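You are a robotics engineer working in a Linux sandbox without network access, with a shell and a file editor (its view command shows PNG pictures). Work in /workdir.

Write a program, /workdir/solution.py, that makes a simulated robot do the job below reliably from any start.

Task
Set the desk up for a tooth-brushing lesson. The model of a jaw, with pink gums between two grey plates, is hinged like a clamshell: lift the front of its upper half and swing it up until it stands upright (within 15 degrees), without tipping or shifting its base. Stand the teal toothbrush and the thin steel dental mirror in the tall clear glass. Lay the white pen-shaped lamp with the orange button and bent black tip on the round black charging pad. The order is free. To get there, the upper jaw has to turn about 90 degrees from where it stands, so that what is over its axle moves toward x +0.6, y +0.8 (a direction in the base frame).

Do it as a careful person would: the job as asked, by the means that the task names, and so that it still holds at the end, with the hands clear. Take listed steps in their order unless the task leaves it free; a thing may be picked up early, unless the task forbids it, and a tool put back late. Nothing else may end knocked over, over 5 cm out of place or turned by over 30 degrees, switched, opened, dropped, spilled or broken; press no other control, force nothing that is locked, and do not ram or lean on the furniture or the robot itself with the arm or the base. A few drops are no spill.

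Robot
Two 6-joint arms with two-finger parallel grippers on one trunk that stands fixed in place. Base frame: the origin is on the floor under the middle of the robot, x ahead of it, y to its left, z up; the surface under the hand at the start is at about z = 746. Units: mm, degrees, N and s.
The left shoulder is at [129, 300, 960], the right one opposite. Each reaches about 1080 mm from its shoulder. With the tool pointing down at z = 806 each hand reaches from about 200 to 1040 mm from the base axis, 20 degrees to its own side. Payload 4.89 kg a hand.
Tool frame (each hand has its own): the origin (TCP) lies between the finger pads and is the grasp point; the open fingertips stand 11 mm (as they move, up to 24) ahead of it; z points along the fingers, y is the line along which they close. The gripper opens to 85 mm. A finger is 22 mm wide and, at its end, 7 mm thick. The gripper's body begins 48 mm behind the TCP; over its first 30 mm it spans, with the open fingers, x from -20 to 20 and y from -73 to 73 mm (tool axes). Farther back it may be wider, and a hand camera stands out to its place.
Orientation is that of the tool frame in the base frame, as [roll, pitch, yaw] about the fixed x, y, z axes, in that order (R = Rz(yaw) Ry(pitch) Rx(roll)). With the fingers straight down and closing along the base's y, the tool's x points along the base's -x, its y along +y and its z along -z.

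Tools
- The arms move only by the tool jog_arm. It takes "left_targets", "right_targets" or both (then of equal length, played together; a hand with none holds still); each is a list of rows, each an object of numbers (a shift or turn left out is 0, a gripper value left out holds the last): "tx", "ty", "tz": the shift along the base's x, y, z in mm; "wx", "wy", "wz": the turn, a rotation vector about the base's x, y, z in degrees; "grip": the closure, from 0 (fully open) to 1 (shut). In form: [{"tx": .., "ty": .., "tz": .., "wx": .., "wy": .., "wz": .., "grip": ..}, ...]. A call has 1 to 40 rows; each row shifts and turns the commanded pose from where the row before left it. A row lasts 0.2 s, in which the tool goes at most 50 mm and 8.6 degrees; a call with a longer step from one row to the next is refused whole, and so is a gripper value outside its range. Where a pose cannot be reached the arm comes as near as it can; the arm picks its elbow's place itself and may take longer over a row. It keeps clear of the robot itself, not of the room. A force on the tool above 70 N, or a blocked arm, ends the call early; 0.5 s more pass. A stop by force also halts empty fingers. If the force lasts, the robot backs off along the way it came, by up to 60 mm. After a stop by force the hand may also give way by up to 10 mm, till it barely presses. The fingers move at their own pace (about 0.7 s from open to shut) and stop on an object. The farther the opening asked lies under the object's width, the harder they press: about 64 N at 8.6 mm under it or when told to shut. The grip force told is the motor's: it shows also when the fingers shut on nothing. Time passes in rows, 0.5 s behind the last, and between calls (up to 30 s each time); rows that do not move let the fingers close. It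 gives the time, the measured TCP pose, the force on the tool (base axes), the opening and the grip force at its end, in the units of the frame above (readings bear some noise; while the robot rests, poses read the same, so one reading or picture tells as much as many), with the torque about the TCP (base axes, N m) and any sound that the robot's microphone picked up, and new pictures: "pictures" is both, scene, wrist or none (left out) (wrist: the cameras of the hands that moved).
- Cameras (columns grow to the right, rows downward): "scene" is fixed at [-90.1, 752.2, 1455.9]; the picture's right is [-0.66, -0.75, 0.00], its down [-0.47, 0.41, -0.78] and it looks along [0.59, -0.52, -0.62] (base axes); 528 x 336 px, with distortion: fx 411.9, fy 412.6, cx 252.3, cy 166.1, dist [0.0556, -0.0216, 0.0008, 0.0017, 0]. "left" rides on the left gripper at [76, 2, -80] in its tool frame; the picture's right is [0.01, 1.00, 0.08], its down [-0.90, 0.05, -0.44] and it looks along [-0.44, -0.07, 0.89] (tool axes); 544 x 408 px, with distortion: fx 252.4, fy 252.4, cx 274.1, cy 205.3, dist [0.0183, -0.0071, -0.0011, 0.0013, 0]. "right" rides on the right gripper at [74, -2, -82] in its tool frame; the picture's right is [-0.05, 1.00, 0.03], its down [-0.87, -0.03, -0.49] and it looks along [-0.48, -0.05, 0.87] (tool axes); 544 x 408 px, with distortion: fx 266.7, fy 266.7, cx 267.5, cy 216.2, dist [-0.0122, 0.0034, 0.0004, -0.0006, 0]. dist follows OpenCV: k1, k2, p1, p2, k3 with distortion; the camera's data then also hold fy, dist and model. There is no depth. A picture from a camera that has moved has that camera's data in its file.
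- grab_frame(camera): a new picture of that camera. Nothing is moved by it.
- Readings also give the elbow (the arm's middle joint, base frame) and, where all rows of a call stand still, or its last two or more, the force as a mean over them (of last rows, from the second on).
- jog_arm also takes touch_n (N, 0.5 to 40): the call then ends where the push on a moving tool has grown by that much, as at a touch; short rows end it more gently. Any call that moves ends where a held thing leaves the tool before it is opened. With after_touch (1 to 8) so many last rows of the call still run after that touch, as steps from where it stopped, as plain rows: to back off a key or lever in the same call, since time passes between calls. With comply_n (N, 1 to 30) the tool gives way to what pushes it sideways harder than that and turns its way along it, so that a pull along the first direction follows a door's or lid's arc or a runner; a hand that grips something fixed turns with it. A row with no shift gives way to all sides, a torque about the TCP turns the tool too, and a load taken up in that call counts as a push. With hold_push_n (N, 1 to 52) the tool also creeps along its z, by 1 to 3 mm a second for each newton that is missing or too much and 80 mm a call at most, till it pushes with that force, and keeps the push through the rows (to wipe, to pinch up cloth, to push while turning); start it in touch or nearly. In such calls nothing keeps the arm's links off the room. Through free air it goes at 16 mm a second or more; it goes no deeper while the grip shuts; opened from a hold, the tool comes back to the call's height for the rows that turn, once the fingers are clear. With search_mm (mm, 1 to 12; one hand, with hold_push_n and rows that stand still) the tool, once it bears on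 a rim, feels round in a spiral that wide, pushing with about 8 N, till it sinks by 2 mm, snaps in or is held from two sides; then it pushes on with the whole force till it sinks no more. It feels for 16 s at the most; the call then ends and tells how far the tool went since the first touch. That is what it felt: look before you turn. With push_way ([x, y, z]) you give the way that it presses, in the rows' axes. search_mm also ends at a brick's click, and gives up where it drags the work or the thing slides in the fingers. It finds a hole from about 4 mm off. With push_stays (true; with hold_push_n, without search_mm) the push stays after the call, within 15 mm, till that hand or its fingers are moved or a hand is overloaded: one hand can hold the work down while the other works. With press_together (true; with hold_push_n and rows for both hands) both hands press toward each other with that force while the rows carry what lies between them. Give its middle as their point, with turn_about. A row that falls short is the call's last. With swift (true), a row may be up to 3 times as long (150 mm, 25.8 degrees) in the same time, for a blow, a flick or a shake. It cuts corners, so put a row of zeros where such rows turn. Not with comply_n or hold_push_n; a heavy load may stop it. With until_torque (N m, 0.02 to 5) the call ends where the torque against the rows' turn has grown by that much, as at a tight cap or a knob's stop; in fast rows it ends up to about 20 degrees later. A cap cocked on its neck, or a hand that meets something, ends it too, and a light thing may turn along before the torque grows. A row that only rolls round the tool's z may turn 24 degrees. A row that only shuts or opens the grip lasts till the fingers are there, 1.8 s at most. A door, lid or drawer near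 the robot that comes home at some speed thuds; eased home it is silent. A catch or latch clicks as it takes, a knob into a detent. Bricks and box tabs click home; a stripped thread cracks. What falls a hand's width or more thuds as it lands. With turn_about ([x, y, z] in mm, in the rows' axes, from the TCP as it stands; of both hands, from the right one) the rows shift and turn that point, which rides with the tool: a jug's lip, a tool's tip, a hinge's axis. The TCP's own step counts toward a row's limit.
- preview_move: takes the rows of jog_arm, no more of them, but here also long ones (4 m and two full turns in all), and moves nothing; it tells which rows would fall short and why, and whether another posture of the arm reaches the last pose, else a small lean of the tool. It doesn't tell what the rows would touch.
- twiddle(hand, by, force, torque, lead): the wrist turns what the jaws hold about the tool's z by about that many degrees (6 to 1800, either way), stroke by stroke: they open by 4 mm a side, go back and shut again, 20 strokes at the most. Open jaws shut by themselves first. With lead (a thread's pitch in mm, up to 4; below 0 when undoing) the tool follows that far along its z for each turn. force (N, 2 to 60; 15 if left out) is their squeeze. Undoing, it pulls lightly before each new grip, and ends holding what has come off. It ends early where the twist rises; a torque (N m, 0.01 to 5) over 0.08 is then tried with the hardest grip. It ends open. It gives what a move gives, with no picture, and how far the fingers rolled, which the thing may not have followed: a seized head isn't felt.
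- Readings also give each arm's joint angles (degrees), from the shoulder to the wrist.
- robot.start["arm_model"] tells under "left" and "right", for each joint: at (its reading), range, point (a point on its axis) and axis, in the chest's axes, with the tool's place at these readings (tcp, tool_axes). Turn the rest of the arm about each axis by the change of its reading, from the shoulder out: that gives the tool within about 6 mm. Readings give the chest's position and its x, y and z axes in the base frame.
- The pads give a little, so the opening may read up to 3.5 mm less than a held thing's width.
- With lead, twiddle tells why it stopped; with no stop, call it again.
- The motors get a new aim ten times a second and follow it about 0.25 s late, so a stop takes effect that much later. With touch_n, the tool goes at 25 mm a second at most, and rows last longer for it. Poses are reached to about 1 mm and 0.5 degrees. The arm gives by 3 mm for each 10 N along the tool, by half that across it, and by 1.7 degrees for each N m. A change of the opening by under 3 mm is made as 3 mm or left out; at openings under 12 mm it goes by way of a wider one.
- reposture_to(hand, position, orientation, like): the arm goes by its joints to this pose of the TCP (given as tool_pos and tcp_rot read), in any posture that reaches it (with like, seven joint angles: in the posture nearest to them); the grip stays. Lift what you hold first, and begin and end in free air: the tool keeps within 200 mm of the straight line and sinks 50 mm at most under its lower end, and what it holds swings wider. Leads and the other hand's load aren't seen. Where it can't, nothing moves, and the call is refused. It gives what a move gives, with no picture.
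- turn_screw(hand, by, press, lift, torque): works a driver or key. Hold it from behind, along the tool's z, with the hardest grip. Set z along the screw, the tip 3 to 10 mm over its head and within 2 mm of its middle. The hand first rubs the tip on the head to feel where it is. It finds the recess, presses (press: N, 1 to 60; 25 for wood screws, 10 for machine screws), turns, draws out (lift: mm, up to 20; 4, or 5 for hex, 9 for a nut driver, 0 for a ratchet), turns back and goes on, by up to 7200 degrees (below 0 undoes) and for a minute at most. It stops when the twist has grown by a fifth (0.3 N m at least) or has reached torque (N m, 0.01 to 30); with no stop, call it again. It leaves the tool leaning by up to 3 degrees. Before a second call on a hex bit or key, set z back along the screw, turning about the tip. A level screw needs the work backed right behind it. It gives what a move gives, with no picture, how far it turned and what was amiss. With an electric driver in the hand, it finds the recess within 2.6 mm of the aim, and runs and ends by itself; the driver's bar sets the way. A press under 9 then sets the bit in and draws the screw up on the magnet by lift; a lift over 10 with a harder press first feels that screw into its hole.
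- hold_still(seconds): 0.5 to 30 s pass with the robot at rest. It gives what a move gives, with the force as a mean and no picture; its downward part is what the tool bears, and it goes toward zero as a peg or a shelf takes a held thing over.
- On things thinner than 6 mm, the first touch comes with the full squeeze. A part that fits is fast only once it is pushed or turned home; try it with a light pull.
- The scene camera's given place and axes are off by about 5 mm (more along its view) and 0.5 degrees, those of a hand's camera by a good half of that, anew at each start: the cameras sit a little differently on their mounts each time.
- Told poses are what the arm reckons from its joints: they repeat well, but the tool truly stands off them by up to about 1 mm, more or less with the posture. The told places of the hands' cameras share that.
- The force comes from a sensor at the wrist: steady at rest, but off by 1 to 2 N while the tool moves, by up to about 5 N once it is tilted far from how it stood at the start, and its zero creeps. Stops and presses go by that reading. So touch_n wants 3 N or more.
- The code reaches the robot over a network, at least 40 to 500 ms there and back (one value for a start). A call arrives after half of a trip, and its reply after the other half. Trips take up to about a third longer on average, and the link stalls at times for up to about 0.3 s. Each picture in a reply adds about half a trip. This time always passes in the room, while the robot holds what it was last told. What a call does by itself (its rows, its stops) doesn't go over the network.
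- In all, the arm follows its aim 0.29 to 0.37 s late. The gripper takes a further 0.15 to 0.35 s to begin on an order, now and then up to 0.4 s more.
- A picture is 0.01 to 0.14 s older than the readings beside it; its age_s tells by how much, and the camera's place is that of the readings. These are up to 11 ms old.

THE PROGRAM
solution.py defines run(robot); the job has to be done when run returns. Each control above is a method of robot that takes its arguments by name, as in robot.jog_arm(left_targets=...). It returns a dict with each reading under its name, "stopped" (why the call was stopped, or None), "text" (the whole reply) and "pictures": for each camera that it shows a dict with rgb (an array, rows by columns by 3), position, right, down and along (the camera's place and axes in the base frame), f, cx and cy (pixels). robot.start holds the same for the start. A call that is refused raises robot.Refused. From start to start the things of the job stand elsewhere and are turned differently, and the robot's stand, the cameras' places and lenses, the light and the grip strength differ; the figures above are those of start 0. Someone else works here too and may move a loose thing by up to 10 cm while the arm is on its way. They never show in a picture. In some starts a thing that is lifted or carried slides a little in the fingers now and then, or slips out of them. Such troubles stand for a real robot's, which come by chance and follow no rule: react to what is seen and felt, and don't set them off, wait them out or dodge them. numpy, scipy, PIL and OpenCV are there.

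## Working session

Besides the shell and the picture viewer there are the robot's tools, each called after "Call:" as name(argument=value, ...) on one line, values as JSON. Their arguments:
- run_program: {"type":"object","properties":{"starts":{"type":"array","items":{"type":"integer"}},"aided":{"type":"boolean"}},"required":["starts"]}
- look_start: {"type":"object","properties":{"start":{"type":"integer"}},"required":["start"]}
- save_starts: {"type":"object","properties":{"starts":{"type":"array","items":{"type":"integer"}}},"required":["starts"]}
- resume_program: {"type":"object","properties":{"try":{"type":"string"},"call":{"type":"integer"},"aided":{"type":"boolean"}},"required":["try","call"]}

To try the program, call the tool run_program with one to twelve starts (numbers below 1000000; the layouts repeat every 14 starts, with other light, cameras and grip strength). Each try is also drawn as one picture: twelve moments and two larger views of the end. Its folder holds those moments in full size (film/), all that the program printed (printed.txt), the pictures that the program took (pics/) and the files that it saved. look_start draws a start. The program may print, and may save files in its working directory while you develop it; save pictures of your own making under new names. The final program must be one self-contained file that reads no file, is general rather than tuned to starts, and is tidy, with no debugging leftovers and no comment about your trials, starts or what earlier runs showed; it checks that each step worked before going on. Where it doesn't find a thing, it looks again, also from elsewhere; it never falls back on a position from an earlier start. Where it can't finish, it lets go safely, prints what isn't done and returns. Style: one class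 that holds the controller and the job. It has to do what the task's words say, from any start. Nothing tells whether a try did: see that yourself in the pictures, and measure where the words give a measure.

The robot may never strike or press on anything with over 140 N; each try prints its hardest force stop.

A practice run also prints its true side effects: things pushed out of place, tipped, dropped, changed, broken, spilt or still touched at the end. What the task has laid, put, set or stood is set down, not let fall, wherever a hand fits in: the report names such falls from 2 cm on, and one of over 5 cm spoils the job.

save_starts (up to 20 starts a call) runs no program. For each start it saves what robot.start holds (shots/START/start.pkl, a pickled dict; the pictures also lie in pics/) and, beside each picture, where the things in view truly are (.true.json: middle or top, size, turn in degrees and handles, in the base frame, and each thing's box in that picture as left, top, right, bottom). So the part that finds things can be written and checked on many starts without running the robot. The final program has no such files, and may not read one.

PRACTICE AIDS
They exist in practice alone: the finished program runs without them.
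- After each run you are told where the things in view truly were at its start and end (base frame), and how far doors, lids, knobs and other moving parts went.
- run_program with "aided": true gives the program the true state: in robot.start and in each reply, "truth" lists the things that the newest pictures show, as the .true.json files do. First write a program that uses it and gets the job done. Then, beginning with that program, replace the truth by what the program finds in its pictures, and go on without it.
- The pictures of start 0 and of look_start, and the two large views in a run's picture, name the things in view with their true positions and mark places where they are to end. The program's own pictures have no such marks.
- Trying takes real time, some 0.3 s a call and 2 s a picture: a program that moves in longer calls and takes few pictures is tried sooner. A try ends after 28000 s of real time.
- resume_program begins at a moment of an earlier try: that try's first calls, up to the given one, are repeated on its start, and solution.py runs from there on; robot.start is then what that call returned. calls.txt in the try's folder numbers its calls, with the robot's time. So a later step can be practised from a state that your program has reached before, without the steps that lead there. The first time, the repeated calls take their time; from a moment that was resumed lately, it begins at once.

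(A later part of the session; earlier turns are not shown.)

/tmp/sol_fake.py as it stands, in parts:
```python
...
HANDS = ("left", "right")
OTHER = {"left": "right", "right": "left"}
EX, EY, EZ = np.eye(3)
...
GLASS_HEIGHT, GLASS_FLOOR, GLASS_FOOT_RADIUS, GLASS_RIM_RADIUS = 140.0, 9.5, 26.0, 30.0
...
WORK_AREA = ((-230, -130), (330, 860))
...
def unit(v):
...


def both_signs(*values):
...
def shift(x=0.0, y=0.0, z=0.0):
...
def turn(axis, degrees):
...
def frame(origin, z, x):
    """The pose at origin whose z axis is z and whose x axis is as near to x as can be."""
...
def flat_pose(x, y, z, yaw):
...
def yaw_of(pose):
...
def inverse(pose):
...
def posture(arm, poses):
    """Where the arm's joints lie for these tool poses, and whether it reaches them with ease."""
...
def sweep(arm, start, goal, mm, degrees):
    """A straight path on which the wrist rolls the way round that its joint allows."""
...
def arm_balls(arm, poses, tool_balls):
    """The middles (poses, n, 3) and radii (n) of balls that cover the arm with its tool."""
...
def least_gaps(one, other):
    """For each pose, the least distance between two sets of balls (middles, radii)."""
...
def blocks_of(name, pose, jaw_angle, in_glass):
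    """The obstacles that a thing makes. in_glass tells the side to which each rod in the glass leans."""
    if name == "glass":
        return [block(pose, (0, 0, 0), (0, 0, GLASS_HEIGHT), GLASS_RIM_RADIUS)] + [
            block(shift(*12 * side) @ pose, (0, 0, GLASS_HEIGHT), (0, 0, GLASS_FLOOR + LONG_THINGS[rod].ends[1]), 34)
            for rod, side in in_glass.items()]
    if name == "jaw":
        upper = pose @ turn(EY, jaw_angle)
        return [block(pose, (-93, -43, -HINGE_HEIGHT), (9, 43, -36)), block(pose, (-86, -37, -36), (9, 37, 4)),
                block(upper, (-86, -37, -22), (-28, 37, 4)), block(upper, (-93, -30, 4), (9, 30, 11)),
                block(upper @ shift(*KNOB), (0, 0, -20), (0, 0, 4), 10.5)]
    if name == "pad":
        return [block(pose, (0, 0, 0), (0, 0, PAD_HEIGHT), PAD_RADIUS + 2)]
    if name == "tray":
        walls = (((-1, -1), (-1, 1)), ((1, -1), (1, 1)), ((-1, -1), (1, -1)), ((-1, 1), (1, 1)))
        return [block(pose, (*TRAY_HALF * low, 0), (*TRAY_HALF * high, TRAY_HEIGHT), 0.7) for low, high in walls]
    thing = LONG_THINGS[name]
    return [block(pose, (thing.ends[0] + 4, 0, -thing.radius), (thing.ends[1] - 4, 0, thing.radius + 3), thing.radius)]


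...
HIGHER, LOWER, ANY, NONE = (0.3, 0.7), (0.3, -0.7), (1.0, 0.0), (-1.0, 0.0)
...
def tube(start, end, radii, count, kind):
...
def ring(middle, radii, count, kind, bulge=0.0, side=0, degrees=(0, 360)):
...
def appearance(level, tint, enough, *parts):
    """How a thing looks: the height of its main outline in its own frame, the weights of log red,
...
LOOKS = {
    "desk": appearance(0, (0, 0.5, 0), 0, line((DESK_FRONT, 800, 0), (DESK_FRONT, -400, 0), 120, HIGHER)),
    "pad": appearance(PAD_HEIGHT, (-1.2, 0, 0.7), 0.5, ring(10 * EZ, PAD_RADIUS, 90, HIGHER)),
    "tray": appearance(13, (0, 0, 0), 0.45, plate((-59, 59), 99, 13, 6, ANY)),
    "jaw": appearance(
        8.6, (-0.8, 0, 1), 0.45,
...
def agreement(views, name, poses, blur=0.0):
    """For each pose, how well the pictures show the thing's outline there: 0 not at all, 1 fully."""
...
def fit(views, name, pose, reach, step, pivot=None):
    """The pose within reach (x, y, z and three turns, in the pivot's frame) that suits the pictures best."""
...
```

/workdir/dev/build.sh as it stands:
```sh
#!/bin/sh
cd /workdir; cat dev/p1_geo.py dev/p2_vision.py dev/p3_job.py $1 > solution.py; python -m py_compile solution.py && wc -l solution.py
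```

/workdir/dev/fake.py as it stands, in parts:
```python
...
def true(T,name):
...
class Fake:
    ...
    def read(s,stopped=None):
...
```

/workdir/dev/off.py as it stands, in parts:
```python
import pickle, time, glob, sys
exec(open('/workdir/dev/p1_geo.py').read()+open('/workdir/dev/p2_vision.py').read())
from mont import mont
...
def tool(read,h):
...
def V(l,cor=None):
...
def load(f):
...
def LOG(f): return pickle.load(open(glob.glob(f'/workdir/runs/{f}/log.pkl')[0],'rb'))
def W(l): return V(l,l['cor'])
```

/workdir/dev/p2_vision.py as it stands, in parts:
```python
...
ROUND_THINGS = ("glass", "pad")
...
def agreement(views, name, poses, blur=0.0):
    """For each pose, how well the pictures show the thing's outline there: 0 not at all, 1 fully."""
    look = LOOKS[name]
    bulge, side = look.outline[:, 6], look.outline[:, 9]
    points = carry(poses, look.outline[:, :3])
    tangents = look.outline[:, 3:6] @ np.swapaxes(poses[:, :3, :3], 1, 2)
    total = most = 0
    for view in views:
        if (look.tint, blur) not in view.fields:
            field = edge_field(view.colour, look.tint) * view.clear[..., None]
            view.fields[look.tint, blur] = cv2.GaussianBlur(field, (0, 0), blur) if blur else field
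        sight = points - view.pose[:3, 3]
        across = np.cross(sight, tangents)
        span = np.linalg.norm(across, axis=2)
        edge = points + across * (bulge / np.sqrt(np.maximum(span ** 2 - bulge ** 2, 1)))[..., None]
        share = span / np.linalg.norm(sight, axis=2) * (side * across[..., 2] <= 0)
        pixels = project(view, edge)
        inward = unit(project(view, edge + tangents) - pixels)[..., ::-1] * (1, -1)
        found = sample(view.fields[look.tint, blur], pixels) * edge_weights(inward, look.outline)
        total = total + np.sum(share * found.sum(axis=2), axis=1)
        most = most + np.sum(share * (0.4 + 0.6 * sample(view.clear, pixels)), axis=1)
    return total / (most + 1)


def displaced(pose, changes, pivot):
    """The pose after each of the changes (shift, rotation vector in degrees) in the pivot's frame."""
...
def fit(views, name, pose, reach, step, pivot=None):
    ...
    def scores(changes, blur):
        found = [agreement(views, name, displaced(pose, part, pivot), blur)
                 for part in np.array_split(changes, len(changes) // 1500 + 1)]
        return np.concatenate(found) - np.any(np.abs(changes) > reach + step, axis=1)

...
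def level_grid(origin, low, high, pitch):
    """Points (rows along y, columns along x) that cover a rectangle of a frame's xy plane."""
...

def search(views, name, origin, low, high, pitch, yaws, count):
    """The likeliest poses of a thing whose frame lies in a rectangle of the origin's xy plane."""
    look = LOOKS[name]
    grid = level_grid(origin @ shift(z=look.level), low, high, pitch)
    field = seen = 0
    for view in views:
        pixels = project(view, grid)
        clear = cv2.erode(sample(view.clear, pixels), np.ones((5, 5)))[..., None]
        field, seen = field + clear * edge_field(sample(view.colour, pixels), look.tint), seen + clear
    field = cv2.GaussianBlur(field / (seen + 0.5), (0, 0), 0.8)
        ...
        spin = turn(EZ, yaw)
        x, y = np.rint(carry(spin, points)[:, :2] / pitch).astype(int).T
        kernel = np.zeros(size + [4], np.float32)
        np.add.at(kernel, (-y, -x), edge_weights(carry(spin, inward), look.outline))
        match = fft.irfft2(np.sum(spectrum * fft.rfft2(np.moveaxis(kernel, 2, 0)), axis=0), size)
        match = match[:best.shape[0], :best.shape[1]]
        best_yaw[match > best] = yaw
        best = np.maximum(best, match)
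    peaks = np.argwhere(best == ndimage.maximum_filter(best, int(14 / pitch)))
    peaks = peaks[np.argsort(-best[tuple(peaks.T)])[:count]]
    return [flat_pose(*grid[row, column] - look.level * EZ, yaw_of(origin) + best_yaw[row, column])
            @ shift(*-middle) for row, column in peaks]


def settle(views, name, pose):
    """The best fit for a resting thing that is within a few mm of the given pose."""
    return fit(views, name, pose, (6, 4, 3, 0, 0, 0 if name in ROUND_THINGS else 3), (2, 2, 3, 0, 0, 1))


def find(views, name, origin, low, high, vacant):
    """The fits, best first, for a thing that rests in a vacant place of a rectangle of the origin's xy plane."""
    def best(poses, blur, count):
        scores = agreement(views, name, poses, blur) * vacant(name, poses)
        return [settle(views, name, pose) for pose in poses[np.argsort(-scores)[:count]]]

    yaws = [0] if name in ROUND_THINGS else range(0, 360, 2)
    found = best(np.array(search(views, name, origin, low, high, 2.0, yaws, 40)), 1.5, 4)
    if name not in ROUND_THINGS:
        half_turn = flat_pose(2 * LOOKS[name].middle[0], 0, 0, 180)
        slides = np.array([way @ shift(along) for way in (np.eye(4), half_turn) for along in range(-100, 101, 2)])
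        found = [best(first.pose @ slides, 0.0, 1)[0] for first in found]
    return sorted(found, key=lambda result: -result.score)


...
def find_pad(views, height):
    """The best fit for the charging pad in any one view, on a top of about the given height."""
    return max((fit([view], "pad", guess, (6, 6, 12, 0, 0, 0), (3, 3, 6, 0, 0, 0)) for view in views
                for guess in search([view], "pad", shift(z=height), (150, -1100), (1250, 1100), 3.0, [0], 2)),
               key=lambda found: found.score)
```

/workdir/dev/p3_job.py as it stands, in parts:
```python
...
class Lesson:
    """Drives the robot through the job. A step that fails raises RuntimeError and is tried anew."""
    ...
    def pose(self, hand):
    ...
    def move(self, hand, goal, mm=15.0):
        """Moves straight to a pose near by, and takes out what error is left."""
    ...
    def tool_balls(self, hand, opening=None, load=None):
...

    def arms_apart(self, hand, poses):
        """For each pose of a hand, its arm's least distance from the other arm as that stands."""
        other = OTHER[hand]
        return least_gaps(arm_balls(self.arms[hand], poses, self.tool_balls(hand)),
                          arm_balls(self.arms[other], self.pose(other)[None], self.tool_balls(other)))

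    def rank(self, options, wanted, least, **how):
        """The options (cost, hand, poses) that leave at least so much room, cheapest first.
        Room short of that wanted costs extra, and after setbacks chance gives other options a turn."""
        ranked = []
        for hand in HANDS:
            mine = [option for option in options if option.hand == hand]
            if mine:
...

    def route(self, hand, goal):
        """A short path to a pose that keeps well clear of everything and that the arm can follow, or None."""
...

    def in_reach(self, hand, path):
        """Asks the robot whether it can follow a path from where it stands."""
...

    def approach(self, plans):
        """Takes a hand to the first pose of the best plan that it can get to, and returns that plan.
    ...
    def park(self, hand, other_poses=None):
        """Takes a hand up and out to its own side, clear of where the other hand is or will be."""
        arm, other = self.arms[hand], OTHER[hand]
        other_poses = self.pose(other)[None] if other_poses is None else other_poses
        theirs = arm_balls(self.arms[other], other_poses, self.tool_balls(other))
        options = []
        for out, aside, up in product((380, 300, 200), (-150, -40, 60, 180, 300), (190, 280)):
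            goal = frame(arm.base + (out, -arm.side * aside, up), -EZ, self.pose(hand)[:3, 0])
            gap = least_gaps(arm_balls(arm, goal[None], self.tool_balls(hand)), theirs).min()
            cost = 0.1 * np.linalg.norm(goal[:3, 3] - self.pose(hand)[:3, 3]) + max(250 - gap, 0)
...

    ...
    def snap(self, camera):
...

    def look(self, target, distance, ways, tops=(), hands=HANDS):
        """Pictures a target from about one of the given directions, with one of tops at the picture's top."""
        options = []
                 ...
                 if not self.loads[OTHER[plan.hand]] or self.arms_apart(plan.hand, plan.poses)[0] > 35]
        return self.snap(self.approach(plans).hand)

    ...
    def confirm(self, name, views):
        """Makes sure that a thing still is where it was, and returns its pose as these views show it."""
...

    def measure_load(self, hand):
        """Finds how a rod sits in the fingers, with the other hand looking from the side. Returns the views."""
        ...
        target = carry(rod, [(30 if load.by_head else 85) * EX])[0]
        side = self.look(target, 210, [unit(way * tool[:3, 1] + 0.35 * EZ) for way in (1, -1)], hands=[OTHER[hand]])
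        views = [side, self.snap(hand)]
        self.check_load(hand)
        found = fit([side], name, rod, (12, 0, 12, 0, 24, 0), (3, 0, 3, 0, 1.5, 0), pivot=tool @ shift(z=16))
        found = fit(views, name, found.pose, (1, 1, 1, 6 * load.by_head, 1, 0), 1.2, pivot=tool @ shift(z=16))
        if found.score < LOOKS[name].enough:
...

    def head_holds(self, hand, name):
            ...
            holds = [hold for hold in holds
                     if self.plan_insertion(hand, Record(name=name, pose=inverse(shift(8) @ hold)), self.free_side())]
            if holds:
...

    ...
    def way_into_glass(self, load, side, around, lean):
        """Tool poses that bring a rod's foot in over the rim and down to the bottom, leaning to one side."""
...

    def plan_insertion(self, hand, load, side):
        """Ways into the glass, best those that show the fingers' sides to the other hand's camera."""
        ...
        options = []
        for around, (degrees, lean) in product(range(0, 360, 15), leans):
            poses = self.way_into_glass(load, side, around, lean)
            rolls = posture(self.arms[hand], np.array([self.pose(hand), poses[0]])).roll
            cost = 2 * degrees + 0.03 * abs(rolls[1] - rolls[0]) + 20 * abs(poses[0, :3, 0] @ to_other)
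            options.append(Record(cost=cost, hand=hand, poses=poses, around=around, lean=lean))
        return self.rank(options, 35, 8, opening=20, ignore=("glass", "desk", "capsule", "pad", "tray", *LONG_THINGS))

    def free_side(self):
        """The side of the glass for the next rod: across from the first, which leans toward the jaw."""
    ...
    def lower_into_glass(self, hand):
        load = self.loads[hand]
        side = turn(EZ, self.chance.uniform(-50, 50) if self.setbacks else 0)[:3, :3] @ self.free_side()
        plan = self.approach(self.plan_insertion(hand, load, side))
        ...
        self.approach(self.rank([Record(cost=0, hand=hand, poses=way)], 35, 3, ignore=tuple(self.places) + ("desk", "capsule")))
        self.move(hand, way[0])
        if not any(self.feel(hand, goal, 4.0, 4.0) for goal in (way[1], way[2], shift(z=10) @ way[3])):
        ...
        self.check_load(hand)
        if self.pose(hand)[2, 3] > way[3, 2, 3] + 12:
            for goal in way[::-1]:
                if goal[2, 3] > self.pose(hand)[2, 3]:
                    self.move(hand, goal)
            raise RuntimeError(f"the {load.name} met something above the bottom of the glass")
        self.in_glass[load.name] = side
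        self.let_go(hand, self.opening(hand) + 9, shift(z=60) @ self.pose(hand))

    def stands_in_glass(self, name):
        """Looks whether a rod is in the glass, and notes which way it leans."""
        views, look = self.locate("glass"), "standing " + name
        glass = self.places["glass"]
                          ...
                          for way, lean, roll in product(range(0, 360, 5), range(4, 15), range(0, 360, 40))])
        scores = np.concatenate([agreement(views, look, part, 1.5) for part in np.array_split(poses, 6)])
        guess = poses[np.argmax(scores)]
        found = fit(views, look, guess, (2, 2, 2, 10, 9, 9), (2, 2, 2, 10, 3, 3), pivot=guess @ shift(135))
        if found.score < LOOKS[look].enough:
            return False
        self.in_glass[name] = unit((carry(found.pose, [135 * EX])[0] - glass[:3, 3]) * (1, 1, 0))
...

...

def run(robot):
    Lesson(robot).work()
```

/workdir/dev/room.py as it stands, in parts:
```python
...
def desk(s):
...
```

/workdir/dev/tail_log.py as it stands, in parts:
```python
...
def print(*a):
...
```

```bash
cd /workdir/dev; cat > t2.py <<'EOF'
from off import *
def standing(views,look,glass):
    poses=glass@REL
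    sc=np.concatenate([agreement(views,look,p,1.5) for p in np.array_split(poses,8)])
    p=poses[np.argmax(sc)]
    return fit(views,look,p,(2,2,2,10,9,9),(2,2,2,10,3,3),pivot=p@shift(135))
REL=np.array([flat_pose(0,0,GLASS_FLOOR,a)@turn(EY,t-90)@turn(EX,r) for a in range(0,360,5) for t in range(4,13) for r in range(0,180,30)])
A=LOOKS['standing mirror']
LOOKS['b']=appearance(0,(0,0,0),0,tube((60, 0, 0), (106, 0, 0), 3.3, 12, ANY), tube((110, 0, 0), (127, 0, 0), 1.5, 8, ANY),ring((140, 0, 0), 9, 20, ANY, 1.5),tube((155,0,0),(170,0,0),1.5,5,NONE))
res=[]
for f in sorted(glob.glob('../runs/009_*'))[int(sys.argv[1])::2]:
    L=[l for l in LOG(f.split('/')[-1]) if 'stands_in' in l['tag']]; row=[]
    for ls in (L[:3],L[3:6]):
        g=ls[-1]['places']['glass']
        for k,look in ((1,'b'),(.5,'standing mirror'),(.5,'b'),(.25,'b')):
            vs=[W(l) for l in ls]
            for v in vs: v.colour=v.colour*k
            row.append(standing(vs,look,g).score)
    print(f[-7:],' | '.join(f'{row[i]:.2f} {row[i+4]:.2f}' for i in range(4)),flush=True)
EOF
export OMP_NUM_THREADS=1 OPENBLAS_NUM_THREADS=1; python t2.py 0 > /tmp/a.txt 2>&1 & python t2.py 1 > /tmp/b.txt 2>&1; wait; cat /tmp/a.txt /tmp/b.txt
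```

```text
start15 0.22 0.26 | 0.18 0.23 | 0.15 0.17 | 0.08 0.09
start17 0.21 0.32 | 0.19 0.28 | 0.13 0.22 | 0.07 0.14
start19 0.28 0.26 | 0.19 0.33 | 0.23 0.16 | 0.12 0.12
start25 0.23 0.36 | 0.21 0.32 | 0.18 0.26 | 0.12 0.14
start27 0.28 0.44 | 0.20 0.37 | 0.18 0.31 | 0.11 0.17
start16 0.25 0.38 | 0.19 0.33 | 0.22 0.26 | 0.09 0.14
start18 0.26 0.38 | 0.20 0.32 | 0.17 0.26 | 0.09 0.12
start22 0.23 0.25 | 0.16 0.25 | 0.14 0.16 | 0.07 0.08
start26 0.21 0.34 | 0.14 0.25 | 0.08 0.21 | 0.06 0.10
```

```bash
cd /workdir/dev; cat > ed.py <<'EOF'
def rep(s,a,b):
    assert s.count(a)==1,(s.count(a),a); return s.replace(a,b)
def between(s,a,b,new):
    i=s.index(a); k=s.index(b,i); return s[:i]+new+s[k:]
EOF
python - <<'EOF'
from ed import *
s=open('p2_vision.py').read()
s=rep(s,'''    look = LOOKS[name]
    bulge, side =''','''    if len(poses) > 1500:
        return np.concatenate([agreement(views, name, half, blur) for half in np.array_split(poses, 2)])
    look = LOOKS[name]
    bulge, side =''')
s=rep(s,'''        found = [agreement(views, name, displaced(pose, part, pivot), blur)
                 for part in np.array_split(changes, len(changes) // 1500 + 1)]
        return np.concatenate(found) - np.any(np.abs(changes) > reach + step, axis=1)''','''        too_far = np.any(np.abs(changes) > reach + step, axis=1)
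        return agreement(views, name, displaced(pose, changes, pivot), blur) - too_far''')
s=rep(s,'''def search(views,''','''def peaks_of(scores, width, count):
    """The (row, column) of the highest local maxima."""
    peaks = np.argwhere(scores == ndimage.maximum_filter(scores, width))
    return peaks[np.argsort(-scores[tuple(peaks.T)])[:count]]


def search_upright(views, name, origin, low, high, count):
    """The likeliest poses of a tall round thing that stands in a rectangle of the origin's xy plane."""
    grid = level_grid(origin, low, high, 5.0)
    poses = np.tile(np.eye(4), grid.shape[:2] + (1, 1))
    poses[..., :3, 3] = grid
    scores = agreement(views, name, poses.reshape(-1, 4, 4), 1.5).reshape(grid.shape[:2])
    return poses[tuple(peaks_of(scores, 5, count).T)]


def search_flat(views,''')
s=rep(s,'''The likeliest poses of a thing whose frame''','''The likeliest poses of a flat thing whose frame''')
s=between(s,"    peaks = np.argwhere(best ==","def settle",'''    return np.array([flat_pose(*grid[row, column] - look.level * EZ, yaw_of(origin) + best_yaw[row, column])
                     @ shift(*-middle) for row, column in peaks_of(best, int(14 / pitch), count)])


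''')
s=rep(s,'''    yaws = [0] if name in ROUND_THINGS else range(0, 360, 2)
    found = best(np.array(search(views, name, origin, low, high, 2.0, yaws, 40)), 1.5, 4)
''','''    if name == "glass":
        guesses = search_upright(views, name, origin, low, high, 4)
    else:
        guesses = search_flat(views, name, origin, low, high, 2.0, [0] if name == "pad" else range(0, 360, 2), 40)
    found = best(guesses, 1.5, 4)
''')
s=rep(s,'for guess in search([view]','for guess in search_flat([view]')
open('p2_vision.py','w').write(s)

s=open('p3_job.py').read()
s=between(s,"    def arms_apart","    def rank",'''    def arms_apart(self, hand, poses, other_poses=None):
        """The least distances between the arms, with the other hand as it stands unless its poses are given."""
        other = OTHER[hand]
        other_poses = self.pose(other)[None] if other_poses is None else other_poses
        return least_gaps(arm_balls(self.arms[hand], poses, self.tool_balls(hand)),
                          arm_balls(self.arms[other], other_poses, self.tool_balls(other)))

''')
s=between(s,"    def route","    def in_reach",'''    def detours(self, hand, ends):
        """Batches of ways between two poses, each a list of stops between them: plain ones first, then random ones."""
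        base, lowest = self.arms[hand].base, ends[:, 2, 3].min()
        for pull, erect in ((0, False), (100, False), (-80, False), (0, True), (150, True), (250, False)):
            ways = [[shift(*pull * unit(base - end[:3, 3])[:2], max(lowest + rise - end[2, 3], 0)) @ end for end in ends]
                    for rise in (0, 45, 90, 140, 200, 280, 380)]
            yield [[]] + [[frame(stop[:3, 3], -EZ, base - stop[:3, 3]) if erect else stop for stop in way] for way in ways]
        for spread in (60, 100, 150):
            yield [[shift(*self.chance.normal((0, 0, spread / 2), spread)) @ end for end in ends] for _ in range(20)]

    def route(self, hand, goal):
        """A short path to a pose that keeps well clear of everything and that the arm can follow, or None."""
        arm, start = self.arms[hand], self.pose(hand)
        pace = (36.0, 6.5) if self.loads[hand] else (48.0, 8.3)
        ends, refusals = np.array([start, goal]), 0
        if self.arms_apart(hand, ends)[1] < 5:
            return None
        margin = min(self.room(hand, ends).min() - 2, 15.0) if posture(arm, ends).reached.all() else 0.0
        apart = min(self.arms_apart(hand, ends).min() - 2, 25.0)
        for batch in self.detours(hand, ends):
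            ways = []
            for stops in ([start, *way, goal] for way in batch):
                legs = [sweep(arm, a, b, *pace)[1:] for a, b in zip(stops, stops[1:])
                        if b is goal or not np.allclose(a, b)]
                path = np.concatenate([start[None]] + legs)
                if posture(arm, path[1:]).reached.all():
                    room = self.room(hand, path[1:])
                    if room.min() > margin:
                        ways.append((np.sum(1 + (np.maximum(50 - room, 0) / 15) ** 2), path))
            for _, path in sorted(ways, key=lambda way: way[0]):
                if self.arms_apart(hand, path).min() > apart:
                    if self.in_reach(hand, path):
                        return path
                    refusals += 1
                    if refusals == 6:
                        return None
        return None

''')
s=rep(s,'''        arm, other = self.arms[hand], OTHER[hand]
        other_poses = self.pose(other)[None] if other_poses is None else other_poses
        theirs = arm_balls(self.arms[other], other_poses, self.tool_balls(other))
        options = []
''','''        arm, options = self.arms[hand], []
''')
s=rep(s,"gap = least_gaps(arm_balls(arm, goal[None], self.tool_balls(hand)), theirs).min()","gap = self.arms_apart(hand, goal[None], other_poses).min()")
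s=rep(s,'''tops=(), hands=HANDS):
        """Pictures a target from about one of the given directions, with one of tops at the picture's top."""''','''tops=(), hands=HANDS, clear_of=None):
        """Pictures a target from about one of the given directions, with one of tops at the picture's top,
        and if it can be, clear of the poses that the other hand is about to take."""''')
s=rep(s,'''        return self.snap(self.approach(plans).hand)''','''        if clear_of is not None:
            plans.sort(key=lambda plan: plan.cost + max(70 - self.arms_apart(plan.hand, plan.poses, clear_of).min(), 0))
        return self.snap(self.approach(plans).hand)''')
s=rep(s,"def measure_load(self, hand):","def measure_load(self, hand, next_poses=None):")
s=rep(s,'''        side = self.look(target, 210, [unit(way * tool[:3, 1] + 0.35 * EZ) for way in (1, -1)], hands=[OTHER[hand]])
''','''        ways = [unit(way * tool[:3, 1] + 0.35 * EZ) for way in (1, -1)]
        side = self.look(target, 210, ways, hands=[OTHER[hand]], clear_of=next_poses)
''')
s=rep(s,'''        found = fit(views, name, found.pose, (1, 1, 1''','''        if not load.by_head:
            found = fit([side], name, found.pose, (80, 0, 0, 0, 0, 0), 1.5)
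        found = fit(views, name, found.pose, (1, 1, 1''')
s=rep(s,"def plan_insertion(self, hand, load, side):","def plan_insertion(self, hand, load):")
s=rep(s,'''        for around, (degrees, lean) in product(range(0, 360, 15), leans):
''','''        for veer, around, (degrees, lean) in product(both_signs(0, 45), range(0, 360, 20), leans):
            side = turn(EZ, veer)[:3, :3] @ self.free_side()
''')
s=rep(s,"cost = 2 * degrees + 0.03","cost = 0.3 * abs(veer) + 2 * degrees + 0.03")
s=rep(s,"poses=poses, around=around, lean=lean)","poses=poses, side=side, around=around, lean=lean)")
s=rep(s,"pose=inverse(shift(8) @ hold)), self.free_side())]","pose=inverse(shift(25) @ hold)))]")
s=between(s,"        side = turn(EZ, self.chance","        self.move(hand, way[0])",'''        plan = self.approach(self.plan_insertion(hand, load))
        self.places["glass"] = self.confirm("glass", self.measure_load(hand, plan.poses))
        self.places["glass"][2, 3] = self.desk[2, 3]
        way = self.way_into_glass(load, plan.side, plan.around, plan.lean)
        self.approach([Record(hand=hand, poses=way)])
''')
s=rep(s,'''        if self.pose(hand)[2, 3] > way[3, 2, 3] + 12:
''','''        if not -0.7 * GLASS_FLOOR < self.pose(hand)[2, 3] - way[3, 2, 3] < 12:
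''')
s=rep(s,"met something above the bottom of the glass","did not come to stand on the bottom of the glass")
s=rep(s,"self.in_glass[load.name] = side","self.in_glass[load.name] = plan.side")
s=rep(s,'''and notes which way it leans."""''','''and notes which way it leans.
        It has to show more plainly if it was not felt to reach the bottom."""''')
s=rep(s,'''        scores = np.concatenate([agreement(views, look, part, 1.5) for part in np.array_split(poses, 6)])
        guess = poses[np.argmax(scores)]
''','''        guess = poses[np.argmax(agreement(views, look, poses, 1.5))]
''')
s=rep(s,'''        if found.score < LOOKS[look].enough:
            return False''','''        if found.score < LOOKS[look].enough * (1 if name in self.in_glass else 1.25):
            return False''')
open('p3_job.py','w').write(s)
s=open('tail_log.py').read()
s=between(s,"if 1:\n","def run(robot)",'''_wig=Lesson.way_into_glass
def wig(s,*a): s.lastway=_wig(s,*a); return s.lastway
Lesson.way_into_glass=wig
_lg=Lesson.let_go
def lg(s,hand,*a):
    l=s.loads[hand]
    if l and l.by_head: L('DEPTH',l.name,round(s.pose(hand)[2,3]-s.lastway[3,2,3],1))
    _lg(s,hand,*a)
Lesson.let_go=lg
''')
open('tail_log.py','w').write(s)
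EOF
cat > t5.py <<'EOF'
from off import *
for f in sorted(glob.glob('../runs/00[69]_*')):
    L=LOG(f.split('/')[-1]); o=[]
    vs=[V(l,L[9]['cor']) for l in L[:2]+L[3:9]]; t=time.time(); R=find(vs,'glass',L[9]['desk'],*WORK_AREA,lambda n,p:1); g=true(L[9]['T'],'glass')
    o+=[f'glass {np.linalg.norm((R[0].pose-g)[:2,3]):.0f} {R[0].score:.2f}/{R[1].score:.2f} {time.time()-t:.0f}s']
    M=[l for l in L if 'hand_over/measure_load' in l['tag']]
    for l in M[::2]:
        (h,(n,p)),=l['loads'].items(); T=tool(l['read'],h); v=W(l)
        for off in (0,45):
            a=fit([v],'held '+n,T@p@shift(off),(12,0,12,0,24,0),(3,0,3,0,1.5,0),pivot=T@shift(z=16)); b=fit([v],'held '+n,a.pose,(80,0,0,0,0,0),1.5)
            o+=[f'{n[0] if not off else ""} {(inverse(T@p)@b.pose)[0,3]:.0f}({b.score:.2f})']
    print(f[8:],*o,flush=True)
EOF
export OMP_NUM_THREADS=1 OPENBLAS_NUM_THREADS=1; python t5.py > /tmp/a.txt 2>&1 & timeout 550 python fake.py 0 0 1 2 3 4 5 6 7 8 9 10 11 12 13 > /tmp/b.txt 2>&1; wait; cat /tmp/a.txt; cut -c1-46 /tmp/b.txt | uniq -c
```

```text
006_start0 glass 0 0.62/0.20 4s m -8(0.47)  1(0.29) t -4(0.50)  -4(0.42)
006_start10 glass 0 0.59/0.20 4s m -3(0.54)  38(0.25) t -1(0.64)  -1(0.62)
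006_start6 glass 0 0.53/0.17 4s m -2(0.51)  -2(0.49) t -1(0.58)  -0(0.57)
006_start7 glass 1 0.52/0.19 4s m -2(0.52)  2(0.26) t -4(0.57)  -4(0.55)
006_start9 glass 2 0.64/0.17 4s m 1(0.48)  1(0.35) t -6(0.54)  3(0.41)
009_start15 glass 0 0.70/0.22 4s m -1(0.45)  -0(0.27) t -5(0.64)  -5(0.57)
009_start16 glass 1 0.48/0.19 4s m 1(0.40)  51(0.26) t -0(0.64)  2(0.62)
009_start17 glass 0 0.55/0.20 4s m -1(0.51)  54(0.30) t -4(0.58)  -4(0.55)
009_start18 glass 1 0.48/0.21 4s m 0(0.48)  25(0.40) m -2(0.46)  111(0.29) t -0(0.59)  3(0.49) t 33(0.52)  34(0.53)
009_start19 glass 1 0.46/0.21 4s m -12(0.46)  -1(0.27) t -2(0.59)  -1(0.58)
009_start22 glass 1 0.56/0.22 4s m -18(0.48)  -19(0.32) t -4(0.47)  8(0.33)
009_start25 glass 1 0.55/0.21 4s m -3(0.51)  4(0.27) t -0(0.65)  1(0.62)
009_start26 glass 0 0.50/0.18 4s m -2(0.32)  47(0.21) t -0(0.50)  28(0.41)
009_start27 glass 0 0.65/0.20 4s m -3(0.50)  1(0.29) t 1(0.58)  1(0.53)
      1 == 0/0 sim 373 cpu 13 pics 39 jaw 90 R:lamp@5/
      1 == 1/0 sim 388 cpu 14 pics 39 jaw 90 R:lamp@52
      1 == 2/0 sim 369 cpu 18 pics 39 jaw 90 R:lamp@19
      1 == 3/0 sim 398 cpu 14 pics 39 jaw 90 R:lamp@5/
      1 Setback: there is no room or reach for the han
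      1 == 4/0 sim 487 cpu 19 pics 45 jaw 90 R:lamp@5/
      1 == 5/0 sim 371 cpu 13 pics 39 jaw 90 R:lamp@5/
      1 == 6/0 sim 441 cpu 14 pics 41 jaw 90 R:lamp@-1
      1 == 7/0 sim 354 cpu 13 pics 39 jaw 90 R:lamp@16
      1 == 8/0 sim 383 cpu 12 pics 39 jaw 90 R:lamp@5/
      1 == 9/0 sim 352 cpu 13 pics 39 jaw 90 R:lamp@5/
      1 == 10/0 sim 382 cpu 13 pics 39 jaw 90 R:lamp@5
      1 == 11/0 sim 379 cpu 12 pics 39 jaw 90 R:lamp@5
      1 == 12/0 sim 378 cpu 13 pics 39 jaw 90 R:lamp@5
      1 == 13/0 sim 403 cpu 13 pics 41 jaw 90 R:lamp@5
```

```bash
cd /workdir; ls dev; wc -l dev/p*.py solution.py; cat dev/build.sh; cat dev/p1_geo.py
```

```text
a.png
b.png
base.py
build.sh
cache
cam.py
ed.py
fake.py
m_left.png
m_right.png
m_scene.png
mont.py
off.py
p1_geo.py
p2_vision.py
p3_job.py
p3_old.py
rep.sh
room.py
summ.py
t1.py
t10.py
t11.py
t2.py
t3.py
t4.py
t5.py
t6.py
t7.py
t8.py
t9.py
t_cal.py
t_cal2.py
t_desk.py
t_find.py
t_show.py
tail_aided.py
tail_exp.py
tail_log.py
why.py
   260 dev/p1_geo.py
   386 dev/p2_vision.py
   716 dev/p3_job.py
   416 dev/p3_old.py
  1416 solution.py
  3194 total
#!/bin/sh
cd /workdir; cat dev/p1_geo.py dev/p2_vision.py dev/p3_job.py $1 > solution.py; python -m py_compile solution.py && wc -l solution.py
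"""Sets the desk up for a tooth-brushing lesson.

The lamp is laid on its pad and the jaw is swung open by its knob. The mirror and the toothbrush
are picked up across the handle, handed over so that they are held by the head, and lowered into
the glass till they stand on its bottom. Lengths are in mm; poses are 4 x 4 matrices.
"""
from itertools import combinations, product
from types import SimpleNamespace as Record

import cv2
import numpy as np
from scipy import fft, ndimage, optimize
from scipy.spatial.transform import Rotation

HANDS = ("left", "right")
OTHER = {"left": "right", "right": "left"}
EX, EY, EZ = np.eye(3)
MOST_ROWS, REST = 40, {"tx": 0.0}

# The arms and grippers.
UPPER_ARM, FOREARM, WRIST_LINK, WRIST_OFFSET, TOOL_LENGTH = 425.0, 392.0, 100.0, 134.0, 242.0
FULL_OPENING, FINGERTIP, FINGER_HALF_WIDTH = 85.0, 24.0, 11.0
TRUNK = (((-90, -560, 0), (150, 560, 800)), ((-90, -40, 0), (-10, 40, 2000)))

# A long thing's frame lies on its axis, with x toward its head or tip and z up as it lies.
# It is taken at one of its grips (x) with the fingers leaning sideways by one of its leans.
LONG_THINGS = {
    "lamp": Record(ends=(-65, 137), radius=12.0, axis_height=11.0, openings=(42, 34), widths=(19, 32),
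                   grips=(5, -8, 16, -20, -35, -50, 52), leans=(0, 8, 16, 24)),
    "toothbrush": Record(ends=(0, 180), radius=6.0, axis_height=5.5, openings=(28, 21), widths=(4, 18),
                         grips=(80, 65, 95, 50, 35, 108, 20), leans=(0, 4, 8),
                         head_depth=24.0, head_rolls=(0, 180), foot_offset=8.0),
    "mirror": Record(ends=(0, 150), radius=3.5, axis_height=3.5, openings=(20, 14), widths=(1.5, 12),
                     grips=(58, 72, 45, 86, 32, 18), leans=(0, 3),
                     head_depth=16.0, head_rolls=(90, 270), foot_offset=12.0),
}
# The jaw's frame lies on its hinge, with y along the hinge and x away from the teeth.
HINGE_HEIGHT, KNOB = 46.0, np.array([-76.0, 0.0, 30.0])
PLATE_FRONT, CLEAR_OF_PLATE = (-80.0, 0.0, 8.0), (-15.0, 0.0, 50.0)
PLATE_WIDTH, PLATE_OPENING, UPRIGHT = 59.0, 73.0, 90.0
HANDOVER_OPENING, FILLED_HEIGHT = 38.0, 190.0
GLASS_HEIGHT, GLASS_FLOOR, GLASS_FOOT_RADIUS, GLASS_RIM_RADIUS = 140.0, 9.5, 26.0, 30.0
PAD_RADIUS, PAD_HEIGHT = 83.0, 11.5
TRAY_HALF, TRAY_FLOOR, TRAY_HEIGHT = np.array([59.5, 99.5]), 4.0, 14.0

# The desk's frame lies on its top under the pad's middle, with x toward the wall.
DESK_FRONT, USUAL_DESK_HEIGHT = -155.0, 750.0
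WORK_AREA = ((-230, -130), (330, 860))
KEEP_OUT = {
    "desk": ((DESK_FRONT, -460, -300), (450, 850, 0)),
    "wall": ((440, -2000, -800), (900, 3000, 2000)),
    "side wall": ((-700, -900, -800), (900, -490, 2000)),
    "shelf": ((210, -500, 620), (450, 850, 1000)),
    "shelf brackets": ((290, -500, 450), (450, 850, 620)),
    "bath": ((-145, -370, 0), (145, -175, 215)),
    "desk lamp": ((50, -400, 0), (450, -160, 560)),
    "wax pot": ((232, 190, 0), (360, 295, 90)),
    "mixer": ((170, 355, 0), (390, 535, 130)),
    "steriliser": ((175, 565, 0), (390, 795, 115)),
    "counter": ((-190, 885, -800), (450, 3000, 165)),
    "microwave": ((-20, 900, 0), (450, 3000, 2000)),
    "chair": ((-1500, 100, -800), (-680, 1500, 180)),
}


# ---------------------------------------------------------------- poses

def unit(v):
    return v / np.maximum(np.linalg.norm(v, axis=-1, keepdims=True), 1e-9)


def both_signs(*values):
    return sorted({sign * value for value in values for sign in (1, -1)}, key=abs)


def shift(x=0.0, y=0.0, z=0.0):
    pose = np.eye(4)
    pose[:3, 3] = x, y, z
    return pose


def turn(axis, degrees):
    pose = np.eye(4)
    pose[:3, :3] = cv2.Rodrigues(np.radians(degrees) * np.asarray(axis, float))[0]
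    return pose


def frame(origin, z, x):
    """The pose at origin whose z axis is z and whose x axis is as near to x as can be."""
    z = unit(z)
    x = unit(x - z * (x @ z))
    pose = shift(*origin)
    pose[:3, :3] = np.column_stack([x, np.cross(z, x), z])
    return pose


def flat_pose(x, y, z, yaw):
    return shift(x, y, z) @ turn(EZ, yaw)


def yaw_of(pose):
    return np.degrees(np.arctan2(pose[1, 0], pose[0, 0]))


def inverse(pose):
    return np.linalg.inv(pose)


def carry(poses, points):
    """Points (n, 3) given in one or many frames, told in the frame outside."""
    return np.asarray(points, float) @ np.swapaxes(poses[..., :3, :3], -1, -2) \
        + poses[..., None, :3, 3]


def steps_of(path):
    """The shifts and turns (rotation vectors, degrees) from each pose of a path to the next."""
    turns = path[1:, :3, :3] @ np.swapaxes(path[:-1, :3, :3], 1, 2)
    return np.diff(path[:, :3, 3], axis=0), Rotation.from_matrix(turns).as_rotvec(degrees=True)


def rows_of(path):
    return [dict(zip(("tx", "ty", "tz", "wx", "wy", "wz"), map(float, step))) for step in np.hstack(steps_of(path))]


def gap_between(start, goal):
    """How far two poses are apart, in mm and in degrees."""
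    return [np.linalg.norm(step) for step in steps_of(np.array([start, goal]))]


def straight(start, goal, mm=25.0, degrees=5.0):
    """The shortest path between two poses, in steps no longer than those given."""
    (move,), (spin,) = steps_of(np.array([start, goal]))
    count = int(np.ceil(max(np.linalg.norm(move) / mm, np.linalg.norm(spin) / degrees, 1)))
    share = np.linspace(0, 1, count + 1)[:, None]
    path = np.tile(start, (count + 1, 1, 1))
    path[:, :3, :3] = Rotation.from_rotvec(share * spin, degrees=True).as_matrix() @ start[:3, :3]
    path[:, :3, 3] += share * move
    return path


# ---------------------------------------------------------------- arms and obstacles

def posture(arm, poses):
    """Where the arm's joints lie for these tool poses, and whether it reaches them with ease."""
    pointing = poses[:, :3, 2]
    centre = poses[:, :3, 3] - TOOL_LENGTH * pointing
    away = centre - arm.base
    span = np.hypot(away[:, 0], away[:, 1])
    heading = np.arctan2(away[:, 1], away[:, 0]) \
        - np.arcsin(np.clip(arm.side * WRIST_OFFSET / span, -1, 1))
    ahead = np.column_stack([np.cos(heading), np.sin(heading), 0 * heading])
    across = np.cross(EZ, ahead)
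    link = unit(np.cross(pointing, across))
    wrist = centre - WRIST_LINK * link
    out, up = np.sum((wrist - arm.base) * ahead, axis=1), wrist[:, 2] - arm.base[2]
    stretch = np.hypot(out, up)
    cosine = (UPPER_ARM ** 2 + stretch ** 2 - FOREARM ** 2) / (2 * UPPER_ARM * stretch)
    rise = (np.arctan2(up, out) + np.arccos(np.clip(cosine, -1, 1)))[:, None]
    elbow = arm.base + UPPER_ARM * (np.cos(rise) * ahead + np.sin(rise) * EZ)
    roll = np.degrees(np.arctan2(np.sum(link * poses[:, :3, 1], axis=1),
                                 -np.sum(link * poses[:, :3, 0], axis=1)))
    reached = (stretch < UPPER_ARM + FOREARM - 7) & (out > 170) & (np.abs(roll) < 168) \
        & (np.abs(np.sum(pointing * across, axis=1)) < 0.93)
    return Record(centre=centre, wrist=wrist, elbow=elbow, link=link, roll=roll,
                  inward=arm.side * across, stretch=stretch, reached=reached)


def sweep(arm, start, goal, mm, degrees):
    """A straight path on which the wrist rolls the way round that its joint allows."""
    ends = np.array([start, goal])
    rolls = posture(arm, ends).roll
    count = 1
    while True:
        share = np.linspace(0, 1, count + 1)
        path = start + share[:, None, None] * (goal - start)
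        pointing = path[:, :3, 2] = unit(path[:, :3, 2])
        link = posture(arm, path).link
        roll = np.radians(rolls[0] + share * (rolls[1] - rolls[0]))[:, None]
        path[:, :3, 0] = np.cross(link, pointing) * np.sin(roll) - link * np.cos(roll)
        path[:, :3, 1] = np.cross(pointing, path[:, :3, 0])
        moves, spins = (np.linalg.norm(step, axis=1).max() for step in steps_of(path))
        excess = max(moves / mm, spins / degrees, abs(rolls[1] - rolls[0]) / count / 90)
        if excess <= 1 or count > 200:
            return path
        count = int(np.ceil(count * excess))


def gripper_balls(opening):
    """Balls (x, y, z, radius) that cover the gripper and its camera, in the tool frame."""
    half = opening / 2
    tip = FINGERTIP - 13 * (opening / FULL_OPENING) ** 3
    finger = [(x, half + 3.5, tip - back, 4) for x in (-8, 0, 8) for back in (4, 10)]
    finger += [(x, half + 7, tip - back, 8) for x in (-5, 5) for back in (22, 33)]
    finger += [(0, half + 16, tip - 50, 18), (0, half / 2 + 36, -45, 19), (0, half / 6 + 52, -65, 18)]
    body = [(0, 0, -60, 28), (0, 0, -95, 43), (0, 0, -135, 42), (0, 0, -175, 43), (0, 0, -215, 46),
            (0, 0, -262, 52), (88, 0, -98, 24), (58, 0, -108, 16), (-42, 0, -104, 27)]
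    return np.array(finger + [(x, -y, z, r) for x, y, z, r in finger] + body, float)


def rod_balls(name, pose):
    """Balls that cover a long thing at the given pose."""
    thing = LONG_THINGS[name]
    along = np.linspace(thing.ends[0] + thing.radius, thing.ends[1] - thing.radius, 14)
    return np.column_stack([carry(pose, np.outer(along, EX)), np.full(len(along), thing.radius)])


def arm_balls(arm, poses, tool_balls):
    """The middles (poses, n, 3) and radii (n) of balls that cover the arm with its tool."""
    joints = posture(arm, poses)
    forearm_end = joints.wrist - WRIST_OFFSET * joints.inward
    upper_middle, upper_end = (p + 138 * joints.inward for p in ((arm.base + joints.elbow) / 2, joints.elbow))
    links = [(joints.centre, joints.wrist - 20 * joints.link, 4, 52),
             (joints.wrist, forearm_end - 15 * joints.inward, 4, 54),
             (forearm_end, joints.elbow, 8, 56),
             (joints.elbow, upper_end + 20 * joints.inward, 3, 75),
             (upper_end, upper_middle, 4, 64)]
    middles = [carry(poses, tool_balls[:, :3])] + [np.linspace(a, b, n, axis=1) for a, b, n, _ in links]
    radii = [tool_balls[:, 3]] + [np.full(n, radius) for _, _, n, radius in links]
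    return np.concatenate(middles, axis=1), np.concatenate(radii)


def least_gaps(one, other):
    """For each pose, the least distance between two sets of balls (middles, radii)."""
    spans = np.linalg.norm(one[0][:, :, None] - other[0][:, None], axis=-1)
    return (spans - one[1][:, None] - other[1]).min(axis=(1, 2))


def block(pose, low, high, rounding=0.0):
    """An obstacle: a box in the given frame, widened all round in x and y by rounding."""
    low, high = np.array(low, float), np.array(high, float)
    return Record(to_local=inverse(pose @ shift(*(low + high) / 2)), half=(high - low) / 2,
                  rounding=rounding)


def blocks_of(name, pose, jaw_angle, in_glass):
    """The obstacles that a thing makes. in_glass tells the side to which each rod in the glass leans."""
    if name == "glass":
        return [block(pose, (0, 0, 0), (0, 0, GLASS_HEIGHT), GLASS_RIM_RADIUS)] + [
            block(shift(*12 * side) @ pose, (0, 0, GLASS_HEIGHT), (0, 0, GLASS_FLOOR + LONG_THINGS[rod].ends[1]), 34)
            for rod, side in in_glass.items()]
    if name == "jaw":
        upper = pose @ turn(EY, jaw_angle)
        return [block(pose, (-93, -43, -HINGE_HEIGHT), (9, 43, -36)), block(pose, (-86, -37, -36), (9, 37, 4)),
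                block(upper, (-86, -37, -22), (-28, 37, 4)), block(upper, (-93, -30, 4), (9, 30, 11)),
                block(upper @ shift(*KNOB), (0, 0, -20), (0, 0, 4), 10.5)]
    if name == "pad":
        return [block(pose, (0, 0, 0), (0, 0, PAD_HEIGHT), PAD_RADIUS + 2)]
    if name == "tray":
        walls = (((-1, -1), (-1, 1)), ((1, -1), (1, 1)), ((-1, -1), (1, -1)), ((-1, 1), (1, 1)))
        return [block(pose, (*TRAY_HALF * low, 0), (*TRAY_HALF * high, TRAY_HEIGHT), 0.7) for low, high in walls]
    thing = LONG_THINGS[name]
    return [block(pose, (thing.ends[0] + 4, 0, -thing.radius), (thing.ends[1] - 4, 0, thing.radius + 3), thing.radius)]


def distance_to(obstacle, points):
    outside = np.abs(carry(obstacle.to_local, points)) - obstacle.half
    sideways = np.hypot(np.maximum(outside[..., 0], 0), np.maximum(outside[..., 1], 0))
    return np.hypot(np.maximum(sideways - obstacle.rounding, 0), np.maximum(outside[..., 2], 0))
```

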